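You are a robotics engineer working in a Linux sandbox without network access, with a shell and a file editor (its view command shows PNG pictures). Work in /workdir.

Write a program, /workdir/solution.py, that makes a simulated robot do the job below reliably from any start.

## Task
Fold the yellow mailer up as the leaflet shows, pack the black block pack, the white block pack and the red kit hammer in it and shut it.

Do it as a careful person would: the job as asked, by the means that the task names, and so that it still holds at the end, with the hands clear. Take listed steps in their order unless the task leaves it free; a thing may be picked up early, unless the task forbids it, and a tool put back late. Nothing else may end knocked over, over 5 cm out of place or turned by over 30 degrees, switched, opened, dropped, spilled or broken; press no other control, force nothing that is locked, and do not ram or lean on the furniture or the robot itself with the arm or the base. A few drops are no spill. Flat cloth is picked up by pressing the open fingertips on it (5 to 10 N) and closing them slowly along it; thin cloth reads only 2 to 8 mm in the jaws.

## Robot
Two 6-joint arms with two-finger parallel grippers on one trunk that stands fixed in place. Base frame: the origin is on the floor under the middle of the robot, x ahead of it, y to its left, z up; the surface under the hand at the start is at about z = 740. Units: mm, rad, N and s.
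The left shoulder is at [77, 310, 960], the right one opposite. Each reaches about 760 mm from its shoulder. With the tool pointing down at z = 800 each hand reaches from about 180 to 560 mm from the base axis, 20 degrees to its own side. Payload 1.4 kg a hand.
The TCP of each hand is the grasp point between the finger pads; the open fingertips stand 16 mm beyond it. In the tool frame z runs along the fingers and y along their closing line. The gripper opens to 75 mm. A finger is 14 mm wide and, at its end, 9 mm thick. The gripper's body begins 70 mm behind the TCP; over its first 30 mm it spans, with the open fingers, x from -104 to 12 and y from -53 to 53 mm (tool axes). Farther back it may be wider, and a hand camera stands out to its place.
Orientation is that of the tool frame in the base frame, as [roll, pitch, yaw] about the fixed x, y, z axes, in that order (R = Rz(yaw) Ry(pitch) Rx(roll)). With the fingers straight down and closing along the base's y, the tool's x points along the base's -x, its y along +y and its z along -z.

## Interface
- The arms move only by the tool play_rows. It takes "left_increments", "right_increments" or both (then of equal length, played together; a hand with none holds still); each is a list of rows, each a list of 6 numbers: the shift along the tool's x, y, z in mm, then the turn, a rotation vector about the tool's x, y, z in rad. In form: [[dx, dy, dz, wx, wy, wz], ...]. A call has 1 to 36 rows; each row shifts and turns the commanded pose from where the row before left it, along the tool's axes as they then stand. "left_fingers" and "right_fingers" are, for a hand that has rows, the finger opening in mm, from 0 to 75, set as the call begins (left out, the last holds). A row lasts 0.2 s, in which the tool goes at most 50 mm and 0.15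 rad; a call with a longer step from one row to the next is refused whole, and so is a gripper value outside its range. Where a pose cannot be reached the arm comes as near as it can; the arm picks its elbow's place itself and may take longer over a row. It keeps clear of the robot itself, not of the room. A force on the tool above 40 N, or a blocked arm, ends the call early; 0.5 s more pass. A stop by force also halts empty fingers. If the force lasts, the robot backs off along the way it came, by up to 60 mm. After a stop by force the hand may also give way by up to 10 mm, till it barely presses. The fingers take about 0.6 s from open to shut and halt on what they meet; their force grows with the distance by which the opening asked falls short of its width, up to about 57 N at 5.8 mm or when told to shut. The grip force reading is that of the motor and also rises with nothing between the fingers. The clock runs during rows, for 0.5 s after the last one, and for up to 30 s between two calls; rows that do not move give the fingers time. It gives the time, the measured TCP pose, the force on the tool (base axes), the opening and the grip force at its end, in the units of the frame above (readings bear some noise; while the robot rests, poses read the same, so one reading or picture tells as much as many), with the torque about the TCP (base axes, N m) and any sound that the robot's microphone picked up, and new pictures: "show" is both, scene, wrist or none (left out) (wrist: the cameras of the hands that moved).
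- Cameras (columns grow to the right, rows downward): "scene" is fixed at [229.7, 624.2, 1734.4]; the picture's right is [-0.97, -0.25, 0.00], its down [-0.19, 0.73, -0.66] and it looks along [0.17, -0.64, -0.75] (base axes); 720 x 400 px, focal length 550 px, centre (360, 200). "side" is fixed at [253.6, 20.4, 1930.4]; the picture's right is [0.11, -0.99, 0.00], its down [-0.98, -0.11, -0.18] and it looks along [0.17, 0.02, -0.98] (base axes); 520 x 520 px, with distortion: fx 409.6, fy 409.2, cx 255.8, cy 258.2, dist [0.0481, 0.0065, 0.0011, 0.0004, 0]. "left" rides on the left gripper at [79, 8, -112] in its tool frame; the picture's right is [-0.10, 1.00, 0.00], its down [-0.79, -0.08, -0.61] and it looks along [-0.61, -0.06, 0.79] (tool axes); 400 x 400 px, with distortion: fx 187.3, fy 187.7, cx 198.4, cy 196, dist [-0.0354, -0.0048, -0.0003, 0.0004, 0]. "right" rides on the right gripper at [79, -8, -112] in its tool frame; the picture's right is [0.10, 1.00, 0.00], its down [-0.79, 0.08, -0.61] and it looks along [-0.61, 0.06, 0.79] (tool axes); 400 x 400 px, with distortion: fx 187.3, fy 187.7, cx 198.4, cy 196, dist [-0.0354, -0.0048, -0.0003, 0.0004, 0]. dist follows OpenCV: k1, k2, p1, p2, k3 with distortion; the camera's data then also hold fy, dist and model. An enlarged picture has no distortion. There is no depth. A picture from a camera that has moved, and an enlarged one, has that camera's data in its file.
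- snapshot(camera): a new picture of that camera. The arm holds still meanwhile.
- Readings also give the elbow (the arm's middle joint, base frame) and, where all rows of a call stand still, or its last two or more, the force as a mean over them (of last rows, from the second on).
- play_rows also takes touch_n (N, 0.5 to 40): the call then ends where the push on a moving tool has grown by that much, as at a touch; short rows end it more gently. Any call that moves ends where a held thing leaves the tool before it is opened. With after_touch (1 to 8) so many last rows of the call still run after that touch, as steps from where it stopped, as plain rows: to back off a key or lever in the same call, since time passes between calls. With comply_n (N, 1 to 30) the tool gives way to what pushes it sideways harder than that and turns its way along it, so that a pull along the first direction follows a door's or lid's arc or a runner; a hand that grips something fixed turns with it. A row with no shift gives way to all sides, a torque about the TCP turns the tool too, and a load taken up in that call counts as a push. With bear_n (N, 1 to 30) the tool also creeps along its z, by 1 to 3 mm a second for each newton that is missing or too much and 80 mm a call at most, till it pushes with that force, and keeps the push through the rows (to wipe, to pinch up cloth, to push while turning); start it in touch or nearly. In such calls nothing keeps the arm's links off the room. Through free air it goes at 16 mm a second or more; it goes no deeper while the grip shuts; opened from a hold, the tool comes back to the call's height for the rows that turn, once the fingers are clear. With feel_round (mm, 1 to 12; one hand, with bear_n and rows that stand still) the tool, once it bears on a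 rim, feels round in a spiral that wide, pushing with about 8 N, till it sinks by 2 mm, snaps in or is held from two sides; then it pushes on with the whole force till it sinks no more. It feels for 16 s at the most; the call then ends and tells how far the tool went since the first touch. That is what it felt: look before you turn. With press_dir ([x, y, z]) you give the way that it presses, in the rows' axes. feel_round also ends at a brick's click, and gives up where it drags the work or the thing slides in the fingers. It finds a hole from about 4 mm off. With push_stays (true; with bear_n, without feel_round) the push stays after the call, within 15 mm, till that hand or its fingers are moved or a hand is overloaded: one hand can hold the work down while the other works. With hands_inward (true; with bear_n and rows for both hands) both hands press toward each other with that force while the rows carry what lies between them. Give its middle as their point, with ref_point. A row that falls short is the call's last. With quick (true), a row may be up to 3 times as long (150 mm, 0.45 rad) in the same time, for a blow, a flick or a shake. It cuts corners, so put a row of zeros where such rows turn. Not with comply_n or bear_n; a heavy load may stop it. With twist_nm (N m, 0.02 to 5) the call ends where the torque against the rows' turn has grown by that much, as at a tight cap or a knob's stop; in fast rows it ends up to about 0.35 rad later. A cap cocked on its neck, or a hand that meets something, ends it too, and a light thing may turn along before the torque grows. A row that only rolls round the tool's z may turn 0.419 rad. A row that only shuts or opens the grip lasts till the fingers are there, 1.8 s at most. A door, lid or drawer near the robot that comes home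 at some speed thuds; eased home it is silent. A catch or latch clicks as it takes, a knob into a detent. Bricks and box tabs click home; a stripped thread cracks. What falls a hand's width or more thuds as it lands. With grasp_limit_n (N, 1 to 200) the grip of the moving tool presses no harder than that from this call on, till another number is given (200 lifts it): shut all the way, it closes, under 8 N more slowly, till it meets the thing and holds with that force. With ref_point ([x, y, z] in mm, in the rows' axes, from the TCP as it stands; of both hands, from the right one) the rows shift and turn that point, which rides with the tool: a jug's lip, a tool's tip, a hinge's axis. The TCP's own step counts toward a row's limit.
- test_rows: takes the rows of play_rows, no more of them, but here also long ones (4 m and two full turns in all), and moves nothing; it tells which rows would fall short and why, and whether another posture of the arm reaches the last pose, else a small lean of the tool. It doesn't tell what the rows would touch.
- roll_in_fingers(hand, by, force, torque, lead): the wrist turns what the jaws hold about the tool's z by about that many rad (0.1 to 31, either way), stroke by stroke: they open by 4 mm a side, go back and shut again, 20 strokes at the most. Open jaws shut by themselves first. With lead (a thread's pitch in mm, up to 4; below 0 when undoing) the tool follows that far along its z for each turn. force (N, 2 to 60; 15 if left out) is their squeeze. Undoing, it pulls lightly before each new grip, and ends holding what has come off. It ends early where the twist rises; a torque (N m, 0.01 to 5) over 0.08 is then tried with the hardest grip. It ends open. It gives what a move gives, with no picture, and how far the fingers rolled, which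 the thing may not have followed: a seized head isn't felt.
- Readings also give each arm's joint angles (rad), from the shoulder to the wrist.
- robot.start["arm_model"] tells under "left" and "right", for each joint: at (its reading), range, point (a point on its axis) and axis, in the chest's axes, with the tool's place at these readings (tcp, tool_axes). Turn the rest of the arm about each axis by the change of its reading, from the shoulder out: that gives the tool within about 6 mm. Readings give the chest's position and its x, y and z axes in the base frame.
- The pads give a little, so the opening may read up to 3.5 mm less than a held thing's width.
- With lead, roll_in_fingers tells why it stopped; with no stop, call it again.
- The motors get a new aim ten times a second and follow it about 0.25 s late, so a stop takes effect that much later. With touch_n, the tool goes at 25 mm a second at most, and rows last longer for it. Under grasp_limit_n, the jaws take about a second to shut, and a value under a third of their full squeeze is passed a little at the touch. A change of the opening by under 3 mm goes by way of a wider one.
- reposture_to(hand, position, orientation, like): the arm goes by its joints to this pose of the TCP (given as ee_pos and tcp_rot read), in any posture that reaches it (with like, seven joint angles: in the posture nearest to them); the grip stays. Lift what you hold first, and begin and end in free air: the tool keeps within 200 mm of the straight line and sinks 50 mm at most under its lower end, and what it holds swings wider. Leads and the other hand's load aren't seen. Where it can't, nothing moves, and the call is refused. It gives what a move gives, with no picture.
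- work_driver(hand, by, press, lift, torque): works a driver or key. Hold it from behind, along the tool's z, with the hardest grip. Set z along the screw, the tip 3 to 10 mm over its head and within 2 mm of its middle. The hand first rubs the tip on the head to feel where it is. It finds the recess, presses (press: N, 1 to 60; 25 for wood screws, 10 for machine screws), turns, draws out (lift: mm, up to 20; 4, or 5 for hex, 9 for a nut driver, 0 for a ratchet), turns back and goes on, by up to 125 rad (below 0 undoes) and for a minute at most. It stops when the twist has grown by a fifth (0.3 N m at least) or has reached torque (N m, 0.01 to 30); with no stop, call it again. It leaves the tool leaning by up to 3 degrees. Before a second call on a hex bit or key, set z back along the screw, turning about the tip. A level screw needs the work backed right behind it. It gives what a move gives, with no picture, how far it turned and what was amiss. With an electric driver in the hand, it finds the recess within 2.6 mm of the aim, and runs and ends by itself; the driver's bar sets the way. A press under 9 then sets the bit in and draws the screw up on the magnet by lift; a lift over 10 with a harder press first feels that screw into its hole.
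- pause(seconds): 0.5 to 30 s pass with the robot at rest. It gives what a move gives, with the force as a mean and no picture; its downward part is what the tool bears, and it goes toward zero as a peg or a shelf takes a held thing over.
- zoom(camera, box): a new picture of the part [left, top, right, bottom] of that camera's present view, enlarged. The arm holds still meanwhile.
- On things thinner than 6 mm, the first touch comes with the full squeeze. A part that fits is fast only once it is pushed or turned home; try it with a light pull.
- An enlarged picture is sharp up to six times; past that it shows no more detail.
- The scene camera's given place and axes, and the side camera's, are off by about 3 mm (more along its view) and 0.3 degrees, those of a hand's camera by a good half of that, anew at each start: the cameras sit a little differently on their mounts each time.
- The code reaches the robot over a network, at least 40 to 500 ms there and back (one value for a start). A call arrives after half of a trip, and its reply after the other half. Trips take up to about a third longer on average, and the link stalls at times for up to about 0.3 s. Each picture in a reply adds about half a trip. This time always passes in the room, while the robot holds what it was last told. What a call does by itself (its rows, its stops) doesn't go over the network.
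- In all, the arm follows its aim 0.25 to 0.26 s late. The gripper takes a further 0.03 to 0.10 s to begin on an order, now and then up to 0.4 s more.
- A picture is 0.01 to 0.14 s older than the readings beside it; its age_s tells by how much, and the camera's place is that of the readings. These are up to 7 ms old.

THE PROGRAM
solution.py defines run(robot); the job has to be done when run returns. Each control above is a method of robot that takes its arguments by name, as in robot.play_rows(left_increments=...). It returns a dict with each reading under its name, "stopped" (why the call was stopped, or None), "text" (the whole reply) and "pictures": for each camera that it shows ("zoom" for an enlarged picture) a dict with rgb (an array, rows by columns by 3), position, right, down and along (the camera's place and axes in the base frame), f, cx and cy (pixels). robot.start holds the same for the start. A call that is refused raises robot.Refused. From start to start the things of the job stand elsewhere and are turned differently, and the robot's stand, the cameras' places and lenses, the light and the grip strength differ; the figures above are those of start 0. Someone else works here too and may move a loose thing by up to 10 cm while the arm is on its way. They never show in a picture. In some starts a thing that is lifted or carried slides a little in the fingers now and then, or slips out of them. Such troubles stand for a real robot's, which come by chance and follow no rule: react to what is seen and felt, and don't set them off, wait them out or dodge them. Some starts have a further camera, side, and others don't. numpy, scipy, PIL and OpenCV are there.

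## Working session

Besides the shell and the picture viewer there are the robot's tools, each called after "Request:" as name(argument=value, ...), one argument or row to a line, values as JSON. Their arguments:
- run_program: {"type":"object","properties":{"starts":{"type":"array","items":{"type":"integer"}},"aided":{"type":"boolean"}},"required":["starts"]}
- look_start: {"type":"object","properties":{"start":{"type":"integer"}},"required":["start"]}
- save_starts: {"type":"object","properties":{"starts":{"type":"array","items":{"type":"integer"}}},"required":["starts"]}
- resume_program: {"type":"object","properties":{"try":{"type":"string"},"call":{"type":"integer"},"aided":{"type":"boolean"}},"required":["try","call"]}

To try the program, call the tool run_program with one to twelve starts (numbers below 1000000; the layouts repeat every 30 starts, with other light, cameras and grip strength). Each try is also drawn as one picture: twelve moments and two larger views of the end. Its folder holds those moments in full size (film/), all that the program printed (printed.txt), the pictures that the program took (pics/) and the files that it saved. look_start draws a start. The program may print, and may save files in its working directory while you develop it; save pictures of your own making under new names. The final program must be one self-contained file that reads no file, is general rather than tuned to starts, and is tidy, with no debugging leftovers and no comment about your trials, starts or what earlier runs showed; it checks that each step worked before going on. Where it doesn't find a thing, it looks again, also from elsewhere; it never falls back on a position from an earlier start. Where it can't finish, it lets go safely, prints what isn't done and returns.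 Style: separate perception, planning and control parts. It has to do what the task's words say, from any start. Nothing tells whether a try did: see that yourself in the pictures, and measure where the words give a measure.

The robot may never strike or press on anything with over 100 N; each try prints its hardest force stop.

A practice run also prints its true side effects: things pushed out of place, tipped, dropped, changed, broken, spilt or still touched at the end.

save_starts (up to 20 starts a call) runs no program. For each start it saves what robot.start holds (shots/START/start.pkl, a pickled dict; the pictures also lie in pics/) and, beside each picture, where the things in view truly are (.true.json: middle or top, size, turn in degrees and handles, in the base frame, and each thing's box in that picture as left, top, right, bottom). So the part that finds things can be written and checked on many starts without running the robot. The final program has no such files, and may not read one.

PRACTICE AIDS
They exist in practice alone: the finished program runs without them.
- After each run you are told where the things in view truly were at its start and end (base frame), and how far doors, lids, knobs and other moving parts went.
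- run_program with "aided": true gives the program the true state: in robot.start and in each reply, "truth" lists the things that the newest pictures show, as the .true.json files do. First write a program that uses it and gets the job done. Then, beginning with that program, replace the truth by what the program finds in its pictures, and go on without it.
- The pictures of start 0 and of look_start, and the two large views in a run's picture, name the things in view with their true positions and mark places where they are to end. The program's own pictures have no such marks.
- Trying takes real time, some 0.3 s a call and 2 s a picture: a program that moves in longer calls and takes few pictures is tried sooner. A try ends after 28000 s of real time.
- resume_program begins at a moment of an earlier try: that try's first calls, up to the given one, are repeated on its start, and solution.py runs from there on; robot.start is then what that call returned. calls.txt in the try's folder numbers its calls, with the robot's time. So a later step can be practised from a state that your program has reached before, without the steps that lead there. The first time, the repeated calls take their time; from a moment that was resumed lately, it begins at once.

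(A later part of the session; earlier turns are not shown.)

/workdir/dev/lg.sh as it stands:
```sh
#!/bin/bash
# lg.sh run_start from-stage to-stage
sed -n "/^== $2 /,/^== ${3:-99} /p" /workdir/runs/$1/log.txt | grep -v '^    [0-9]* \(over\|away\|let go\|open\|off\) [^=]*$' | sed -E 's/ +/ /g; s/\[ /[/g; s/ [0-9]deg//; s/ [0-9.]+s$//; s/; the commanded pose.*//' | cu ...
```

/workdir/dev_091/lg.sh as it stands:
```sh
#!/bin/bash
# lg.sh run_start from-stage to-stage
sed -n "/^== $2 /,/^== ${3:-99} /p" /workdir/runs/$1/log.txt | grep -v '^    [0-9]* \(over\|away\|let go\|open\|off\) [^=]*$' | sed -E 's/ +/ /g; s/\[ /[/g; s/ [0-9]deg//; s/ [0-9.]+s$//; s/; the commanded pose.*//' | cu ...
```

```bash
cd /workdir/dev; for k in 1 2 7 9 13 16; do echo "#### $k"; ./lg.sh 092_start$k 11 13 | grep -v MOVED | awk '/^== 12/{p=1} /look l/{last=$0} p{if(!s){print last; s=1}; print; if(/TROUBLE/){exit}}' | grep -v 'tip r\|carry r\|level r' | head -22; done
```

```text
#### 1
483 t1241 look l (403,-86,2.5) 0.84 d(1,-1,0.2) T=68 lw=93[93] rt=84[81]
== 12 shutting the lid call 483 t1241 cpu160
493 t1266 look l (396,-95,-0.7) 0.85 d(2,-1,0.0)
 plan l [104 43 -110 160 30 -80] 8 front@away | 9 tuck@fold
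 plan r [-82 47 -80] 10 lid@sink | 11 lid@enter
 496 lower l [14 4 213] err [0 4 -2] w 0.1 L=5 T=82
 497 lower l [-19 4 194] err [0 4 -1] w 0.1 B=89 L=14 T=86
 498 lower l [-55 13 155] err [-9 13 -13] w 0.1 L=-1 T=71
 499 lower l [-65 13 137] err [-7 13 -10] w 0.1 
 500 lower l [-64 13 137] err [-6 13 -10] w 0.1 
 502 over r [57 -2 118] err [5 -2 1] w 0.1 L=4 M(-13,1,-1.0)
 503 press r [46 -4 104] err [1 -4 -6] w 0.1 M(-25,0,-2.0)
 504 fold l [-54 14 135] err [3 14 -4] w 0.1 M(-35,1,-2.0)
 504 fold r [35 -3 103] err [-8 -3 -7] w 0.1 
 505 fold l [-44 13 130] err [13 13 1] w 0.1 
 505 fold r [35 -2 106] err [-7 -2 -2] w 0.1 
 506 fold l [-33 10 130] err [21 10 11] w 0.1 M(-49,1,-4.0)
 506 fold r [23 -5 99] err [-18 -5 -8] w 0.1 
 507 fold l [-28 9 132] err [25 9 15] w 0.1 L=0
 507 fold r [21 -7 95] err [-19 -7 -12] w 0.1 
 508 fold l [-28 9 132] err [25 9 16] w 0.1 
 508 fold r [21 -7 95] err [-19 -7 -12] w 0.1 
#### 2
424 t1162 look l (404,-84,2.3) 0.84 d(0,-1,0.6) T=63 lw=93 rt=84[81]
== 12 shutting the lid call 424 t1162 cpu136
434 t1186 look l (398,-93,-0.5) 0.84 d(1,1,0.8)
 plan l [104 43 -110 160 30 -80] 9 front@away | 10 tuck@fold
 plan r [-82 47 -80] 10 lid@sink | 11 lid@enter
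 437 lower l [28 2 219] err [4 2 -3] w 0.0 L=3 T=76
 438 lower l [-3 2 200] err [5 2 -5] w 0.0 B=89 L=11 T=85
 439 lower l [-33 3 178] err [5 3 -3] w 0.0 B=91 L=17 T=92
 440 lower l [-63 9 136] err [-3 9 -14] w 0.0 L=0 T=70
 441 lower l [-63 9 136] err [-3 9 -14] w 0.0 
 443 over r [55 -4 113] err [3 -4 -4] w 0.0 L=4 M(-13,1,-0.8)
 444 press r [45 -6 97] err [0 -6 -13] w 0.0 M(-25,-1,-1.8)
 445 fold l [-51 11 131] err [7 11 -9] w 0.0 M(-36,0,-2.8)
 445 fold r [33 -4 95] err [-11 -4 -14] w 0.0 
 446 fold l [-41 11 126] err [16 11 -3] w 0.0 
 446 fold r [33 -3 102] err [-9 -3 -6] w 0.0 
 447 fold l [-28 6 130] err [26 6 11] w 0.0 L=1 T=72 M(-45,-1,-2.8)
 447 fold r [25 -5 95] err [-15 -5 -12] w 0.0 
 448 fold l [-23 5 131] err [30 5 15] w 0.0 L=-1 T=77 M(-50,-2,-1.8)
 448 fold r [21 -7 88] err [-19 -7 -18] w 0.0 
 449 fold l [-23 5 131] err [30 5 15] w 0.0 
 449 fold r [21 -7 88] err [-19 -7 -18] w 0.0 
#### 7
450 t1187 look l (406,-125,0.9) 0.80 d(2,-1,-0.5) F=97[89] L=-3[-3] T=66[67] lw=93[94] rt=84[81]
== 12 shutting the lid call 450 t1187 cpu170
460 t1206 look l (399,-104,-2.5) 0.88 d(1,-1,-0.0) F=89[90]
 plan l [104 43 -110 160 30 -80] 8 front@away | 9 tuck@fold
 plan r [-82 47 -80] 10 lid@sink | 11 lid@enter
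 463 lower l [13 0 210] err [1 0 -4] w 0.0 L=7 T=85
 464 lower l [-20 0 190] err [0 0 -5] w 0.0 B=91 L=15 T=90
 465 lower l [-53 8 154] err [-7 8 -14] w 0.0 L=-1 T=71
 466 lower l [-64 7 135] err [-5 7 -13] w 0.0 
 467 lower l [-64 8 134] err [-5 8 -13] w 0.0 
 469 over r [55 -5 114] err [2 -5 -3] w 0.0 L=4 M(-17,1,-1.0)
 470 press r [45 -7 102] err [0 -7 -8] w 0.0 M(-26,1,-1.0)
 471 fold l [-52 9 130] err [6 9 -9] w 0.0 M(-38,2,-4.0)
 471 fold r [33 -6 101] err [-11 -6 -9] w 0.0 
 472 fold l [-44 8 126] err [13 8 -3] w 0.0 
 472 fold r [33 -4 104] err [-10 -4 -4] w 0.0 
 473 fold l [-31 5 128] err [24 5 9] w 0.0 L=-1 M(-47,2,-4.0)
 473 fold r [25 -7 98] err [-15 -7 -9] w 0.0 
 474 fold l [-27 4 129] err [26 4 12] w 0.0 L=-4 M(-51,1,-3.0)
 474 fold r [23 -10 91] err [-17 -10 -16] w 0.0 
 475 fold l [-27 4 129] err [26 4 12] w 0.0 
 475 fold r [22 -10 90] err [-18 -10 -17] w 0.0 
#### 9
463 t1190 look l (406,-87,1.8) 0.83 d(2,-2,-0.3) L=-5[-4] T=63 lw=93[93] rt=84[81]
== 12 shutting the lid call 463 t1190 cpu147
473 t1209 look l (398,-95,-0.7) 0.83 d(3,-2,0.1) lt=84[81] rt=84[81]
 plan l [104 43 -110 160 30 -80] 8 front@away | 9 tuck@fold
 plan r [-82 47 -80] 10 lid@sink | 11 lid@enter
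 476 lower l [17 3 212] err [3 3 -6] w 0.0 B=86 L=6 T=82
 477 lower l [-17 3 192] err [2 3 -7] w 0.0 B=91 L=14 T=86 lt=81
 478 lower l [-53 9 154] err [-7 9 -18] w 0.0 L=-0 T=70
 479 lower l [-66 11 134] err [-6 11 -16] w 0.0 
 480 lower l [-66 11 134] err [-6 11 -16] w 0.0 
 482 over r [55 -3 115] err [2 -3 -2] w 0.0 L=4 M(-16,2,-0.1)
 483 press r [44 -5 100] err [-1 -5 -10] w 0.0 M(-27,2,-1.1)
 484 fold l [-56 14 128] err [3 14 -13] w 0.0 M(-36,2,-2.1)
 484 fold r [36 -3 99] err [-8 -3 -11] w 0.0 
 485 fold l [-46 13 124] err [12 13 -7] w 0.0 
 485 fold r [36 -1 103] err [-6 -1 -6] w 0.0 
 486 fold l [-36 11 122] err [19 11 0] w 0.0 M(-44,2,-2.1)
 486 fold r [27 -2 100] err [-14 -2 -7] w 0.0 
 487 fold l [-27 8 124] err [26 8 7] w 0.0 L=-0 T=63 M(-56,2,-1.1)
 487 fold r [17 -5 90] err [-23 -5 -16] w 0.0 
 488 fold l [-27 8 124] err [27 8 8] w 0.0 
 488 fold r [17 -5 90] err [-23 -5 -16] w 0.0 
#### 13
424 t1083 look l (408,-86,2.3) 0.83 d(1,-2,-0.5) T=63[63] lw=93[94]
== 12 shutting the lid call 424 t1083 cpu135
434 t1105 look l (397,-95,-0.5) 0.85 d(1,-0,-0.4)
 plan l [104 43 -110 160 30 -80] 8 front@away | 10 tuck@fold
 plan r [-82 47 -80] 10 lid@sink | 11 lid@enter
 437 lower l [14 0 212] err [0 0 -5] w 0.0 L=9 T=80
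 438 lower l [-18 0 193] err [1 0 -5] w 0.0 B=91 L=14 T=86
 439 lower l [-54 4 155] err [-7 4 -16] w 0.0 L=-1 T=70
 440 lower l [-67 7 134] err [-7 7 -16] w 0.0 
 441 lower l [-67 7 134] err [-7 7 -16] w 0.0 
 443 over r [57 -3 114] err [5 -3 -3] w 0.0 L=4 M(-12,-0,-0.6)
 444 press r [47 -6 100] err [2 -6 -10] w 0.0 M(-24,1,-0.6)
 445 fold l [-56 9 130] err [3 9 -11] w 0.0 M(-35,0,0.4)
 445 fold r [35 -4 99] err [-8 -4 -11] w 0.0 
 446 fold l [-46 9 125] err [12 9 -5] w 0.0 
 446 fold r [36 -2 104] err [-7 -2 -5] w 0.0 
 447 fold l [-32 4 125] err [23 4 5] w 0.0 L=1 T=67 M(-50,0,-0.6)
 447 fold r [20 -4 96] err [-20 -4 -11] w 0.0 
 448 fold l [-27 4 125] err [27 4 9] w 0.0 T=64 M(-54,-0,-0.6)
 448 fold r [18 -7 91] err [-22 -7 -16] w 0.0 
 449 fold l [-27 4 125] err [26 4 9] w 0.0 
 449 fold r [18 -6 91] err [-22 -6 -16] w 0.0 
#### 16
464 t1246 look l (404,-86,2.5) 0.80 d(-1,-3,-0.3) T=64 lw=94
== 12 shutting the lid call 464 t1246 cpu152
474 t1269 look l (401,-92,-0.6) 0.80 d(0,-1,0.6)
 plan l [104 43 -110 160 30 -80] 8 front@away | 10 lid@enter
 plan r [-82 47 -80] 10 lid@sink | 11 lid@enter
 477 lower l [13 0 210] err [3 0 -5] w 0.2 L=8 T=81
 478 lower l [-18 1 191] err [3 1 -5] w 0.2 B=91 L=13 T=88
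 479 lower l [-55 7 153] err [-8 7 -17] w 0.2 L=-1 T=70
 480 lower l [-66 8 134] err [-7 8 -15] w 0.2 
 481 lower l [-66 8 134] err [-7 8 -15] w 0.2 
 483 over r [55 1 113] err [3 1 -4] w 0.0 L=3 M(-15,0,-1.6)
 484 press r [47 -2 101] err [2 -2 -9] w 0.0 M(-24,0,-2.6)
 485 fold l [-54 9 131] err [4 9 -9] w 0.2 M(-36,0,-3.6)
 485 fold r [35 -1 102] err [-9 -1 -8] w 0.0 
 486 fold l [-44 9 126] err [13 9 -4] w 0.2 
 486 fold r [36 1 103] err [-7 1 -5] w 0.0 
 487 fold l [-30 8 127] err [24 8 7] w 0.2 L=-1 M(-47,0,-3.6)
 487 fold r [24 -1 97] err [-16 -1 -10] w 0.0 
 488 fold l [-27 8 129] err [26 8 13] w 0.2 
 488 fold r [24 -4 94] err [-16 -4 -13] w 0.0 
 489 fold l [-26 7 129] err [27 7 13] w 0.2 
 489 fold r [23 -4 93] err [-17 -4 -14] w 0.0 
```

```bash
cd /workdir; diff dev_091/p5_moves.py dev/p5_moves.py | grep '^<' ; diff dev_091/p8_job.py dev/p8_job.py | grep '^<'; cd dev; for k in 10 12; do echo "#### $k"; ./lg.sh 091_start$k 12 13 | grep -v MOVED | grep -v 'tip r\|carry r\|level r' | head -64; done
```

```text
< def span(angles, name, along, side, camera, lean, hold=0, press=14, play=5):
<         Step("close", [Way(start, pressing(press, middle))], 0, 70, grip=15, touch=touch, rows=9, holds=(edge - 24, 80)),
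< def push_round(angles, name, first, last, most, reach, along, hold=0):
<     """Push an ear or a wing round with the shut fingers, and ease off as it springs back."""
<     kept, rest = (0.654 if hold else 0.557) * most - 7, angles.get(name, 0)
<     there = Step("push", [way(a, rest) for a in np.linspace(rest, most, 18)], 0, touch=(name,))
<     there.hold = hold
< def crease_tuck(angles, along, side, camera, most, lid, to=28, depth=38):
<     """Pinch the tuck and bend it over, leaning the lid back meanwhile."""
<     reach = PANELS["tuck"].length - depth
<     over = course(angles, ("tuck", "lid"), [(to, angles.get("lid", 0)), (most, lid)])
<     kept = set_angle(most) + 8
<     back = course(angles, ("tuck", "lid"), [(most, lid), (kept, 0)], 10)[1:]
<     def load(state, kept):
<         push = (crease_moment("lid", state["lid"]) - crease_moment("tuck", state["tuck"], kept)) / PANELS["lid"].length
<         return holding(state, {"tuck": kept}, ("tuck",)) + wrench(push * frames["lid"][:3, 2], frames["tuck"][:3, 3])
<     there, home = (swing("tuck", part, reach, along, side, camera, [load(state, k) for state in part], ("lid",))
<                    for part, k in ((over, 0), (back, kept)))
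<     """The forces on the tuck and on the lid that hold both at their angles and leave the box where it is."""
<     push = (crease_moment("tuck", state["tuck"], rest) + 40) / TUCK_REACH
<     missing = 125 + 2.6 * state["lid"] - push * (TUCK_REACH + PANELS["lid"].length * cos(state["tuck"]))
< def tuck_course(angles, most=114):
<     """The lid's and the tuck's angles while the tuck is folded under, and while it goes in."""
<     names = ("lid", "tuck")
<     return (course(angles, names, [(44, angles["tuck"] + 24), (48, 95), (50, most)], 5),
<             course(angles, names, [(50, most), (68, most)], 3)[1:])
<     lid, rest = angles["lid"], angles["tuck"]
< 
<     fold, enter = tuck_course(angles)
<     lower = course(angles, ("lid", "tuck"), [(lid, rest), (lid + 8, rest + 14), (44, rest + 24)], 5)
<     start, end = way(dict(angles, tuck=rest - 20)).pose, way(dict(enter[-1], tuck=100)).pose
<     down = [way(state, -UP * np.interp(state["lid"] - lid, (0, 10, 20, 32), (0, 1.6, 2.3, 3.4))) for state in lower]
<             Step("lower", down, 0, touch=("tuck",)),
<             Step("fold", [way(state, closing_forces(state, rest)[0]) for state in fold], 0, touch=("tuck",)),
<             Step("enter", [way(state, closing_forces(state, rest)[0]) for state in enter], 0, touch=("tuck", "front")),
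<         return Way(pose, wrench(closing_forces(state, angles["tuck"])[1] if force is None else force, pose[:3, 3]), state)
<     fold, enter = tuck_course(angles)
<             Step("away", [way(enter[-1], (-1.5, 0, -9))] * 3, 0, touch=("lid",))]
<     post = None
<             self.attempt("right", partial(self.span_ear, self.angles), [(-15,)], (6,))
<             self.attempt("right", lambda along, side: span(dict(self.angles, front=0), "front", along, side, -1, 42, 5), [(45, -15)], (5, 6))
<                 return push_round(self.angles, name, (s * a, b, s * c), (s * d, e, s * f), most, 48, 24, SETTING)
<             self.attempt(side, steps, EAR_SEEDS[PANELS[name].parent], (16, 8, 20) * 2, 6)
<             steps = self.plan(self.room(side), partial(roll_wall, self.angles, side), [(0, 24, -8)], (0, 4, 0), 3)
<             with self.tilted(tipping(side)):
<                 self.perform(side, steps[:2])
<             self.perform(side, steps[2:], approach=False)
<             to = max(28, self.angles["tuck"] + 6)
<             self.attempt("left", lambda side: crease_tuck(self.angles, 65, side, 1, 88, -10, to), [(-30,)], (6,), 4)
<         for side in ("right", "left"):
<             self.fold(f"{side} wing", 88, partial(wing, side), side)
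<         self.fold("tuck", 42, tuck, "left")
<         self.fold("lid", 58, lead_in, "left")
<         self.fold("lid", 86, press, "left")
< EAR_SEEDS = {"front": [(110, 20, 15, 74, 30, 0), (116, 46, 240, 74, 45, 180), (100, 30, 180, 90, 45, 180), (100, 5, 0, 74, 30, 0)],
<              "back": [(100, 42, 95, 110, 72, 90), (88, 24, 68, 118, 72, 90), (110, 41, 75, 118, 56, 90), (116, 34, 30, 174, 18, 80)]}
#### 10
== 12 shutting the lid call 479 t1268 cpu192
489 t1290 look l (397,-93,-0.3) 0.83 d(2,1,-0.5) lt=84[81] rt=84[80]
 plan l [104 43 -110 160 30 -80] 9 front@away | 10 tuck@fold
 plan r [-82 47 -80] 11 lid@away | 11 lid@enter
 492 lower l [23 0 229] err [7 0 2] w 0.1 L=7 T=62
 493 lower l [-11 1 207] err [5 1 0] w 0.1 B=90 L=12 T=74
 494 lower l [-41 2 181] err [3 2 -1] w 0.1 L=26 T=77
 495 lower l [-68 1 147] err [-3 1 -4] w 0.1 L=43
 496 lower l [-68 2 146] err [-3 2 -5] w 0.1 
 499 press r [42 -2 107] err [-2 -2 -3] w 0.0 
 500 fold l [-66 3 133] err [-2 3 -7] w 0.1 L=46 T=85
 500 fold r [40 -2 107] err [-3 -2 -2] w 0.0 
 501 fold l [-58 3 128] err [4 3 -1] w 0.1 T=100
 501 fold r [39 -1 107] err [-2 -1 -1] w 0.0 
 502 fold l [-46 3 125] err [11 3 6] w 0.1 T=121
 502 fold r [39 -1 106] err [-1 -1 -1] w 0.0 
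 503 fold l [-41 2 125] err [13 2 8] w 0.1 T=128
 503 fold r [39 -1 106] err [-1 -1 -1] w 0.0 
 504 fold l [-41 3 125] err [14 3 8] w 0.1 
 504 fold r [39 -1 106] err [-1 -1 -1] w 0.0 
 505 enter l [-43 2 112] err [18 2 14] w 0.1 L=53 T=139
 505 enter r [34 -1 101] err [0 -1 -1] w 0.0 
 506 enter l [-50 2 97] err [14 2 19] w 0.1 L=60 T=135
 506 enter r [32 -2 96] err [2 -2 0] w 0.0 
 507 enter l [-50 2 97] err [14 2 19] w 0.1 
 507 enter r [32 -2 96] err [2 -2 0] w 0.0 
 508 away l [-108 11 135] err [3 0 -2] w 0.1 L=72 T=103
 509 off r [28 -2 154] err [-2 -2 -2] w 0.0 L=41 T=77 M(-5,0,0.5)
514 t1335 look l (394,-91,-0.2) 0.84 d(2,2,-0.4) B=91[91] L=42[41] T=75[77] lt=84[81] rt=84[80]
 plan l [104 43 -110 160 30 -80] 9 front@away | 10 the robot@away
 plan r [-82 47 -80] 11 lid@away | 11 lid@enter
 517 lower l [-65 2 133] err [-1 2 -1] w 0.1 L=48 T=85
 518 lower l [-57 0 135] err [-2 0 0] w 0.1 M(3,-3,1.4)
 519 lower l [-57 0 135] err [-2 0 0] w 0.1 
 522 press r [43 -1 109] err [0 -1 -1] w 0.0 
 523 fold l [-58 1 123] err [2 1 -2] w 0.1 L=51 T=95
 523 fold r [39 -1 107] err [-2 -1 0] w 0.0 
 524 fold l [-50 1 115] err [5 1 -2] w 0.1 T=115
 524 fold r [37 -1 104] err [-3 -1 -2] w 0.0 
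 525 fold l [-50 1 116] err [5 1 -1] w 0.1 
 525 fold r [38 -1 105] err [-2 -1 -2] w 0.0 
 526 enter l [-53 0 101] err [8 0 3] w 0.1 L=61 T=120
 526 enter r [33 -1 99] err [-1 -1 -3] w 0.0 
 527 enter l [-55 1 84] err [9 1 7] w 0.1 L=69 T=124
 527 enter r [31 -1 93] err [1 -1 -2] w 0.0 
 528 enter l [-55 1 84] err [9 1 7] w 0.1 
 528 enter r [31 -1 94] err [1 -1 -2] w 0.0 
 529 away l [-109 9 134] err [2 -1 -2] w 0.1 L=80 T=99
535 t1378 look l (399,-95,0.5) 0.90 d(2,0,-0.7) L=78[80] T=108[99] rt=84[80]
 plan l [98. 25. 90.] 7 front@away | 7 front@shut
 539 shut l [-49 10 68] err [1 10 -3] w 0.0 L=91 T=89
544 t1410 look l (398,-94,0.4) 0.77 d(1,2,-0.8) L=89[91] T=86[89] rt=84[80]
== end call 544 t1410 cpu204
#### 12
== 12 shutting the lid call 460 t1245 cpu139
 465 away r [-69 -84 92] err [-2 0 -3] w 50.4 T=50
470 t1264 look l (398,-94,-0.2) 0.86 d(1,-2,0.8) lt=84[81]
 plan l [104 43 -110 160 30 -80] 9 front@away | 10 tuck@fold
 plan r [-82 47 -80] 11 lid@away | 11 lid@enter
 473 lower l [25 1 228] err [6 1 0] w 0.0 L=7 T=61
 474 lower l [-9 1 208] err [5 1 0] w 0.0 B=91 L=12 T=72
 475 lower l [-44 2 179] err [0 2 -4] w 0.0 L=28
 476 lower l [-66 2 147] err [-1 2 -3] w 0.0 L=44
 477 lower l [-66 2 147] err [-1 2 -3] w 0.0 
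 480 press r [43 -1 104] err [-1 -1 -5] w 0.1 
 481 fold l [-66 4 132] err [-2 4 -8] w 0.0 L=48 T=80
 481 fold r [40 -1 103] err [-3 -1 -6] w 0.1 
 482 fold l [-58 4 126] err [3 4 -3] w 0.0 T=94
 482 fold r [41 -1 103] err [-1 -1 -5] w 0.1 
 483 fold l [-46 4 124] err [11 4 4] w 0.0 T=110 M(3,3,-0.8)
 483 fold r [41 -1 104] err [1 -1 -3] w 0.1 
 484 fold l [-42 4 122] err [12 4 5] w 0.0 T=116
 484 fold r [40 0 103] err [1 0 -3] w 0.1 
 485 fold l [-42 4 122] err [12 4 5] w 0.0 
 485 fold r [40 0 103] err [1 0 -3] w 0.1 
 486 enter l [-43 4 109] err [18 4 12] w 0.0 L=54 T=126
 486 enter r [38 0 100] err [3 0 -2] w 0.1 
 487 enter l [-45 4 92] err [19 4 14] w 0.0 L=63 T=132
 487 enter r [35 -1 94] err [5 -1 -2] w 0.1 
 488 enter l [-45 4 92] err [18 4 15] w 0.0 
 488 enter r [34 -1 93] err [4 -1 -2] w 0.1 
 489 away l [-108 11 133] err [2 0 -4] w 0.0 L=79 T=99
495 t1314 look l (401,-92,-1.0) 0.90 d(0,1,0.1) B=93[91] L=78[79] T=110[99] lt=84[81]
 plan l [98. 25. 90.] 7 front@away | 7 front@shut
 499 shut l [-46 8 68] err [3 8 -4] w 0.0 L=91 T=89
504 t1348 look l (399,-92,-0.6) 0.76 d(-1,0,0.4) L=89[91] T=86[89] lt=84[81]
== end call 504 t1348 cpu147
```

```bash
cd /workdir/dev; ./lg.sh 092_start4 6 7 | grep -v MOVED | head -90
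```

```text
== 6 rolling the left wall into its slots call 251 t722 cpu100
 plan l [158. 77. 112.] -4 left wing@over | 6 left wing@nudge
251 TROUBLE the left hand has no room for 'over' because of left wing
263 t752 look l (411,-258,-11.0) 0.85 d(2,-2,-0.5)
 plan r [32] 10 front@close | 10 front@swing
 267 down r [-67 -61 51] err [2 -3 3] w 36.4 
 268 close r [-67 -60 50] err [1 -2 2] w 2.2 M(2,1,-0.5)
 269 swing r [-66 -60 51] err [2 -2 2] w 2.2 
 270 press r [-67 -61 50] err [2 -3 2] w 2.2 
 place (400,-247,-10.0) slide 16
 271 tip r [-68 -69 57] err [1 -2 1] w 2.2 ro=8
 272 carry r [-75 -64 56] err [5 -5 1] w 2.2 M(-7,6,1.5)
 273 level r [-67 -62 50] err [1 -4 2] w 2.2 ro=1 M(2,1,0.5)
277 t791 look l (407,-251,-10.1) 0.87 d(1,-1,-0.6)
 plan l [158. 77. 120.] -3 left wing@over | 6 left wing@nudge
 279 over l [130 128 124] err [2 6 3] w 0.1 B=69 lw=-29 M(-1,0,-0.4)
 280 nudge l [85 128 134] err [-3 -1 2] w 0.1 lw=-26
 plan l [0. 28. -8.] 6 left inner@squeeze | 6 left top@ease
 282 tip r [-71 -71 58] err [1 -3 1] w 2.2 ro=10
 284 over l [-8 281 40] err [0 -1 4] w 0.1 lo=-2 M(-7,4,1.6)
 285 under l [-7 240 38] err [1 6 2] w 0.1 lo=0
 286 level r [-72 -59 50] err [0 -1 2] w 2.2 lo=15 lt=8 li=7 ro=1 M(-3,4,0.6)
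 287 roll l [-7 181 110] err [1 0 0] w 0.1 lo=54
 288 roll l [-7 179 110] err [1 -2 -1] w 74.5 lo=73
 289 roll l [-10 130 114] err [-2 0 1] w 74.5 lbe=92 lo=90 lt=12 li=11
 290 roll l [-11 102 94] err [-3 2 1] w 74.7 lbe=96 lt=41 li=14
 291 roll l [-11 91 66] err [-3 3 3] w 74.7 lt=36 li=53
 292 roll l [-10 91 55] err [-2 -9 16] w 74.7 lbe=93 lt=22 li=84
 293 roll l [-10 84 57] err [-2 -16 23] w 50.9 lt=14 li=96
293 TROUBLE the left hand is held back
307 t863 look l (406,-250,-10.4) 0.78 d(1,-1,0.0) B=71[71] lw=-25[-26] lo=50[51] lt=31[20] li=38[50]
 plan r [32] 10 front@close | 10 front@swing
 310 over r [-66 -80 81] err [3 -3 3] w 36.3 B=71 lbe=85 M(-1,1,-0.0)
 311 down r [-65 -60 52] err [3 -2 3] w 36.3 
 312 close r [-66 -60 51] err [2 -2 2] w 2.3 M(2,1,-0.0)
 313 swing r [-66 -60 51] err [2 -2 2] w 2.3 
 314 press r [-67 -61 50] err [2 -3 2] w 2.3 
 place (400,-247,-10.0) slide 16
 315 tip r [-68 -69 57] err [0 -2 1] w 2.3 ro=8
 316 carry r [-70 -68 57] err [5 -4 1] w 2.3 
 317 level r [-66 -60 50] err [2 -2 2] w 2.3 ro=1
321 t910 look l (407,-252,-10.3) 0.77 d(-0,-3,-0.8) lt=31[20] li=38[49] ro=-3[1]
 plan l [118. 80. 80.] -3 left wing@over | 5 left wing@nudge
 323 over l [141 117 120] err [-2 -1 6] w 0.0 B=82 lt=20 li=49
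 324 nudge l [93 127 135] err [0 1 3] w 0.0 F=91 lbe=88 lw=-12 lo=50
 325 away l [128 183 115] err [-1 -1 -5] w 0.0 F=88 B=92
 plan l [27.] 5 left inner@ease | 5 left inner@seat
 328 roll l [-10 135 78] err [-2 -2 5] w 61.4 lo=57 li=52
 329 roll l [-11 81 83] err [-3 -2 10] w 61.8 lo=90
 330 roll l [-9 80 57] err [-1 -2 13] w 58.2 lt=31 li=75
 331 roll l [-7 85 39] err [1 -2 11] w 45.9 lt=38 li=96
 332 roll l [-6 94 36] err [2 -1 8] w 26.8 lfe=93 lt=41 li=115
 333 squeeze l [-6 105 35] err [2 0 8] w 7.6 lfe=90 lt=56 li=124
 334 again l [-6 103 36] err [2 -2 4] w 13.0 lt=49
 335 grip l [-6 104 36] err [2 -1 4] w 10.4 lt=53
 336 seat l [-8 105 13] err [0 0 -6] w 9.2 lt=60 li=120
 337 ease l [-6 107 18] err [2 2 -1] w 9.0 
 338 let go l [-6 102 25] err [2 -3 -2] w 35.7 lt=48 li=113
 339 away l [-44 104 98] err [0 -1 0] w 35.7 lo=52 lt=33 li=72
343 t961 look l (407,-251,-10.4) 0.88 d(-1,-2,0.1) B=91[90] lfe=90[90] lw=-15[-14] li=74[71]
 plan l [27.] 5 left inner@ease | 5 left inner@seat
 346 roll l [-11 133 76] err [-3 -2 2] w 62.8 lo=55
 347 roll l [-11 81 82] err [-3 -2 9] w 63.0 lo=90
 348 roll l [-9 79 54] err [-1 -3 10] w 57.9 li=76
 349 roll l [-9 85 34] err [-1 -2 6] w 44.3 lt=43 li=98
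 350 roll l [-10 94 29] err [-2 -2 1] w 27.3 lt=47 li=111
 351 squeeze l [-9 106 29] err [-1 1 2] w 7.7 lt=56 li=123
 352 again l [-8 106 29] err [0 1 -3] w 13.2 lt=52
 353 grip l [-10 106 29] err [-2 1 -3] w 8.5 lt=58
 354 seat l [-13 105 22] err [-5 0 3] w 8.5 li=120
 355 ease l [-9 105 30] err [-1 0 11] w 8.5 lt=60
 356 let go l [-8 103 32] err [0 -2 5] w 35.8 lt=48 li=110
 357 away l [-45 103 98] err [0 -2 0] w 35.4 lo=52 lt=34 li=72
361 t1011 look l (408,-250,-10.1) 0.85 d(1,-1,-0.6) lfe=85[89] lt=36[34]
 plan l [28.] 3 left front ear@roll | 5 left inner@ease
 364 roll l [-11 132 76] err [-3 -3 2] w 62.7 lo=55
 365 roll l [-11 79 83] err [-3 -4 10] w 62.7 lo=90
 366 roll l [-9 79 51] err [-1 -3 7] w 58.2 B=89 lt=36 li=77
 367 roll l [-10 84 32] err [-2 -3 4] w 44.6 lt=43 li=98
 368 roll l [-9 94 28] err [-1 -2 1] w 26.5 lt=48 li=112
 369 squeeze l [-9 104 28] err [-1 -1 1] w 8.0 lt=56 li=123
 370 again l [-8 102 30] err [0 -3 -2] w 13.3 lt=52
 371 grip l [-9 105 30] err [-1 0 -2] w 9.3 lt=58
 372 seat l [-12 105 9] err [-4 0 -10] w 9.2 lt=61 li=118
 373 ease l [-9 105 13] err [-1 0 -6] w 8.9 
 374 let go l [-9 101 24] err [-1 -4 -3] w 36.0 lt=49 li=112
 375 away l [-45 105 97] err [0 0 -1] w 35.8 lbe=86 lo=52 lt=35 li=72
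379 t1057 look l (407,-251,-10.1) 0.85 d(0,-2,-0.7) lfe=85[89]
 plan l [28.] 3 left front ear@roll | 5 left inner@ease
 382 roll l [-11 132 75] err [-3 -3 1] w 63.0 lo=55
```

```bash
cd /workdir/dev; ./lg.sh 092_start6 9 11 200 | head -70; cat x_dev.py
```

```text
== 9 packing the white block pack call 362 t928 cpu120
 find white (570,282,2.0) z748 fit 0.96 true (578,278,756,-178)
 plan l [] 4 a thing@open | 5 left inner@open
 find white (536,244,68.0) z748 fit 0.58 true (578,278,756,-178)
371 t951 look l (377,-97,-18.3) 0.87 d(2,-1,0.4) rt=84[81]
 find white (571,284,2.0) z748 fit 0.96 true (578,278,756,-178)
 plan l [] 4 a thing@open | 5 left inner@open
 find white (538,244,68.0) z748 fit 0.57 true (578,278,756,-178)
380 t968 look l (375,-98,-18.6) 0.81 d(1,-2,0.2) rt=84[81]
 find white (570,281,2.0) z748 fit 0.96 true (578,278,756,-178)
 plan l [] 4 a thing@open | 5 left inner@open
 MOVED 383 white block pack [577.0, 281.0, 756.0] [554.0, 337.0, 756.0]
 find white (531,246,73.0) z748 fit 0.62 true (554,337,756,180)
389 t991 look l (375,-97,-18.6) 0.82 d(1,-2,0.2) rt=84[81]
 find white (546,341,1.0) z748 fit 0.95 true (554,337,756,180)
 find white (547,341,0.0) z748 fit 0.96 true (554,337,756,180)
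 plan l [] 4 a thing@open | 6 left inner@open
 find white (514,306,94.0) z748 fit 0.65 true (554,337,756,180)
400 t1014 look l (376,-98,-18.6) 0.81 d(1,-2,0.2) rt=84[81]
 find white (546,341,1.0) z748 fit 0.96 true (554,337,756,180)
 plan l [] 3 a thing@open | 6 left inner@open
 find white (514,306,93.0) z748 fit 0.66 true (554,337,756,180)
409 t1037 look l (376,-98,-18.5) 0.81 d(1,-3,0.2) rt=84[81]
 find white (546,341,1.0) z748 fit 0.96 true (554,337,756,180)
 plan l [] 3 a thing@open | 6 left inner@open
 find white (514,305,94.0) z748 fit 0.68 true (554,337,756,180)
418 t1058 look l (376,-99,-18.5) 0.80 d(2,-3,0.3) rt=84[81]
FAILED Unfinished('6 tries fell short') 


# ---------------------------------------------------------------- dev harness
import pickle,sys,os,time,traceback
np.set_printoptions(precision=1,suppress=True,linewidth=200)
LIMIT=1900
LOG=open('log.txt','w')
def log(*a): print(*a,file=LOG,flush=True)
def brief(o,n=2): return ' | '.join('%d %s@%s'%x for x in sorted(o)[:n])
def short(n): return ''.join(w[0] for w in n.split()) if ' ' in n else n[0].upper()
def pl(p): return '(%.0f,%.0f,%.1f)'%(p[0,3],p[1,3],heading(p))
class DevArms(Arms):
    n=0
    def call(s,control,**k):
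        s.n+=1; r=super().call(control,**k)
        if 'time' in r:
            for l in r['text'].split('\n'):
                if not l.startswith(('stops so far','time:','left_','right_','chest ','left joints allow','right joints allow')): log('   TEXT',s.n,l[:170])
        if control=='reposture_to': log('   REALIGN',s.n,k['hand'])
        for t in r.get('truth',()):
            if 'centre' in t and 'mailer' not in t['name']:
                old=vars(s).setdefault('where',{}).setdefault(t['name'],t['centre'])
                if np.linalg.norm(np.subtract(old,t['centre']))>8 and list(x['name'] for x in r['truth']).count(t['name'])==1 and (t['name'] not in ITEMS or s.width('left')>70): log('   MOVED',s.n,t['name'],old,t['centre']); s.where[t['name']]=t['centre']
        if r.get('time',0)>LIMIT: 1/0
        if 'truth' in r: s.truth={t['name']:t for t in r['truth']}; s.seen.update(s.truth)
        return r
    def view(s,camera,picture):
        v=super().view(camera,picture)
        v.raw=(picture,np.vstack([arm_balls(h,s.joints(h),s.width(h)) if h==camera else s.balls(h) for h in HANDS]),v.hand,v.joints,read_tip(s.reply,camera) if v.hand else np.eye(4))
        return v
def _find(s,view,ground,middle,reach,f=Item.find):
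    pose,fit=f(s,view,ground,middle,reach); n=[k for k,v in ITEMS.items() if v is s][0]; t=DevArms.me.seen.get(n); e=''
    if t: e='true (%.0f,%.0f,%.0f,%.0f)'%(*t['centre'],t['yaw'])
    log('  find',n[:5],pl(pose),'z%.0f fit %.2f'%(ground,fit),e); pickle.dump((view.raw,view.camera,n,ground,middle,reach,t),open(f'find{DevArms.me.n}{n[0]}.pkl','wb')); return pose,fit
Item.find=_find
BaseArms=Arms; Arms=DevArms
def true_state(T):
    out={}
    for n in CREASES:
        for k,t in T.items():
            if 'now' in t and k.endswith('mailer '+{'front':'front wall','back':'back wall','tuck':'tuck flap'}.get(n,n.replace('outer','outer wall').replace('top','wall top').replace('inner','inner wall').replace('wing','lid wing'))): out[n]=t['now']
    m=T.get('yellow mailer'); M=table_place(*m['centre'][:2],m['yaw']+90) if m else None
    if 'lid' not in out and M is not None and 'back' in out:
        for k,t in T.items():
            if 'lid wing' in k:
                a=M[:3,:3].T@t['axis']; g=np.degrees(np.arctan2(a[2],a[0]))-out['back']; out['lid']=(g+60)%180-60
    return M,out
def plain(S): return {k:v for k,v in vars(S).items() if k not in('measure','errors')}|{'angles':dict(S.angles),'ev':{h:S.errors[h].values for h in HANDS}}
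def unplain(S,d): vars(S).update(d); S.errors.update({h:ArmErrors(h,v) for h,v in d['ev'].items()}); return S
class Dev(Job):
    fix=False; verbose=1
    def __init__(s,robot):
        DevArms.seen={}; super().__init__(robot); DevArms.me=s.arms; s.gauge=None; s.looks=0; s.t0=time.process_time(); s.stage=0
        m=s.sight.measure
    def save(s,name):
        a={k:v for k,v in vars(s.arms).items() if k not in('robot','errors')}; a['reply']=dict(a['reply'],pictures={})
        pickle.dump(({k:v for k,v in vars(s).items() if k not in('arms','first_views','survey_views','sight','clutter')},plain(s.sight),s.clutter and vars(s.clutter),a),open(f's{s.arms.n}.pkl','wb'))
    def load(s,path):
        j,si,c,a=pickle.load(open('/workdir/runs/'+path+'.pkl','rb')); vars(s).update(j); unplain(s.sight,si)
        s.clutter=Clutter.__new__(Clutter); vars(s.clutter).update(c); vars(s.arms).update(a); s.t0=time.process_time()
    def plan(s,room,make,seeds,strides,enough=8):
        t=time.process_time(); v,b=search(lambda *v:room.score(make(*v)),seeds,strides,enough); m=room.margins(make(*v))
        if min(m)[0]<4 or s.verbose>1: log('  plan',room.hand[0],np.round(v),brief(m),'%.1fs'%(time.process_time()-t))
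        return super().plan(room,make,[v],np.multiply(strides,0),enough)
    def best_place(s,seeds,work,carrier=None,strides=(16,16,4)):
        t=time.process_time(); p=super().best_place(seeds,work,carrier,strides); r=s.rooms_at(p,work,carrier)
        log('  place',pl(p),'slide %.0f'%r[-1],brief([m for h,a,st in work for m in s.room(h).changed(place=p,arm=NO_BALLS,angles=a).margins(st)]) if min(r[:-1])<4 else '','%.1fs'%(time.process_time()-t)); return p
    def play(s,**steps):
        try: super().play(**steps)
        finally:
            for h,st in steps.items():
                t=inverse(s.place)@s.arms.tip(h); g=inverse(s.place)@s.arms.aim(h); e=t[:3,3]-g[:3,3]
                if s.verbose>1 or np.linalg.norm(e)>12: log('   ',s.arms.n,st.name,h[0],np.round(t[:3,3]).astype(int),'err',np.round(e).astype(int),'%.0fdeg'%gap(t,g)[1],'w',s.arms.width(h),s.changes())
    def changes(s):
        M,A=true_state(getattr(s.arms,'truth',{})); old=vars(s).setdefault('told',{}); new={n:a for n,a in A.items() if abs(a-old.get(n,0))>2}; old.update(new)
        txt=' '.join('%s=%.0f'%(short(n),a) for n,a in new.items())
        if M is not None and s.gauge is not None:
            d=inverse(s.place)@s.gauge@M
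            if gap(d,old.get('M',np.eye(4)))>(3,0) or gap(d,old.get('M',np.eye(4)))[1]>1.5: txt+=' M%s'%pl(d); old['M']=d
        return txt
    def compare(s):
        M,A=true_state(s.arms.seen); txt=''
        if M is not None:
            if s.gauge is None: s.gauge=s.place@inverse(M); log('  gauge',(s.place-M)[:3,3],'%.1f'%heading(s.gauge))
            M=on_table(s.gauge@M); d=inverse(M)@s.place; txt='d%s'%pl(d)
            if s.fix and (np.linalg.norm(d[:2,3])>22 or abs(heading(d))>5): s.sight.place=M; txt+=' FIXED'
        for n in CREASES:
            a=s.angles[n]; new=abs(a-s.shown.get(n,0))>3 if hasattr(s,'shown') else False; off=n in A and abs(a-A[n])>3
            if new or off: txt+=' %s=%.0f'%(short(n),a)+('[%.0f]'%A[n] if n in A else '')
            if n in A and s.fix and abs(a-A[n])>12 and n.split()[-1] not in('top','inner'): s.sight.angles[n]=A[n]; txt+='!'
        s.shown=dict(s.angles); return txt,M,A
    def look(s,hand,count=2):
        got=[]; sight=s.sight
        def measure(views,worked):
            pre=plain(sight); t=time.process_time(); ok=Sight.measure(sight,views,worked); got.append((pre,[v.raw for v in views],set(worked),time.process_time()-t)); return ok
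        sight.measure=measure; s.arms.seen={}
        try: super().look(hand,count)
        finally:
            del sight.measure; txt,M,A=s.compare()
            if got: pickle.dump((got,M,A),open(f'look{s.arms.n}.pkl','wb')); log(s.arms.n,'t%d'%s.arms.reply['time'],'look',hand[0],pl(s.place),'%.2f'%getattr(sight,'share',0),'x%d'%len(got) if len(got)>1 else '',txt)
            s.save('s')
    def survey(s):
        super().survey(); log(s.arms.n,'survey',pl(s.place),'back',s.clutter.back,s.compare()[0]); log('  items',[(pl(p),[t['centre'][:2] for k,t in s.arms.seen.items() if k==n]) for n,p in s.lying.items()])
    def recover(s,trouble,hand):
        log(s.arms.n,'TROUBLE',trouble); s.zoom(); super().recover(trouble,hand)
    def zoom(s,cams=('scene','side'),p=(0,0,50),size=420):
        for v,cam in zip([v for v in s.first_views if not v.hand],s.fixed_cameras):
            if cam in cams:
                q=apply(s.place,p); uv=v.pixels(q); r=size/2*v.picture['f']/np.linalg.norm(q-v.camera[:3,3]); H,W=v.card.shape; rx=r*W/H
                with suppress(Exception): s.arms.call('zoom',camera=cam,box=[int(max(0,uv[0]-rx)),int(max(0,uv[1]-r)),int(min(W,uv[0]+rx)),int(min(H,uv[1]+r))])
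    def work(s,first=None,last=99):
        for i,(name,stage) in enumerate(s.stages().items()):
            if (s.stage if first is None else first)<=i<=last:
                s.stage=i; s.save('s'); log('==',i,name,'call',s.arms.n,'t%d'%s.arms.reply['time'],'cpu%d'%(time.process_time()-s.t0))
                try: stage()
                except Exception as e:
                    log('FAILED',repr(e),'' if isinstance(e,(Unfinished,ZeroDivisionError)) else traceback.format_exc()[-700:]); s.zoom(); return
        s.stage=last+1; s.save('s'); log('== end call',s.arms.n,'t%d'%s.arms.reply['time'],'cpu%d'%(time.process_time()-s.t0))
```

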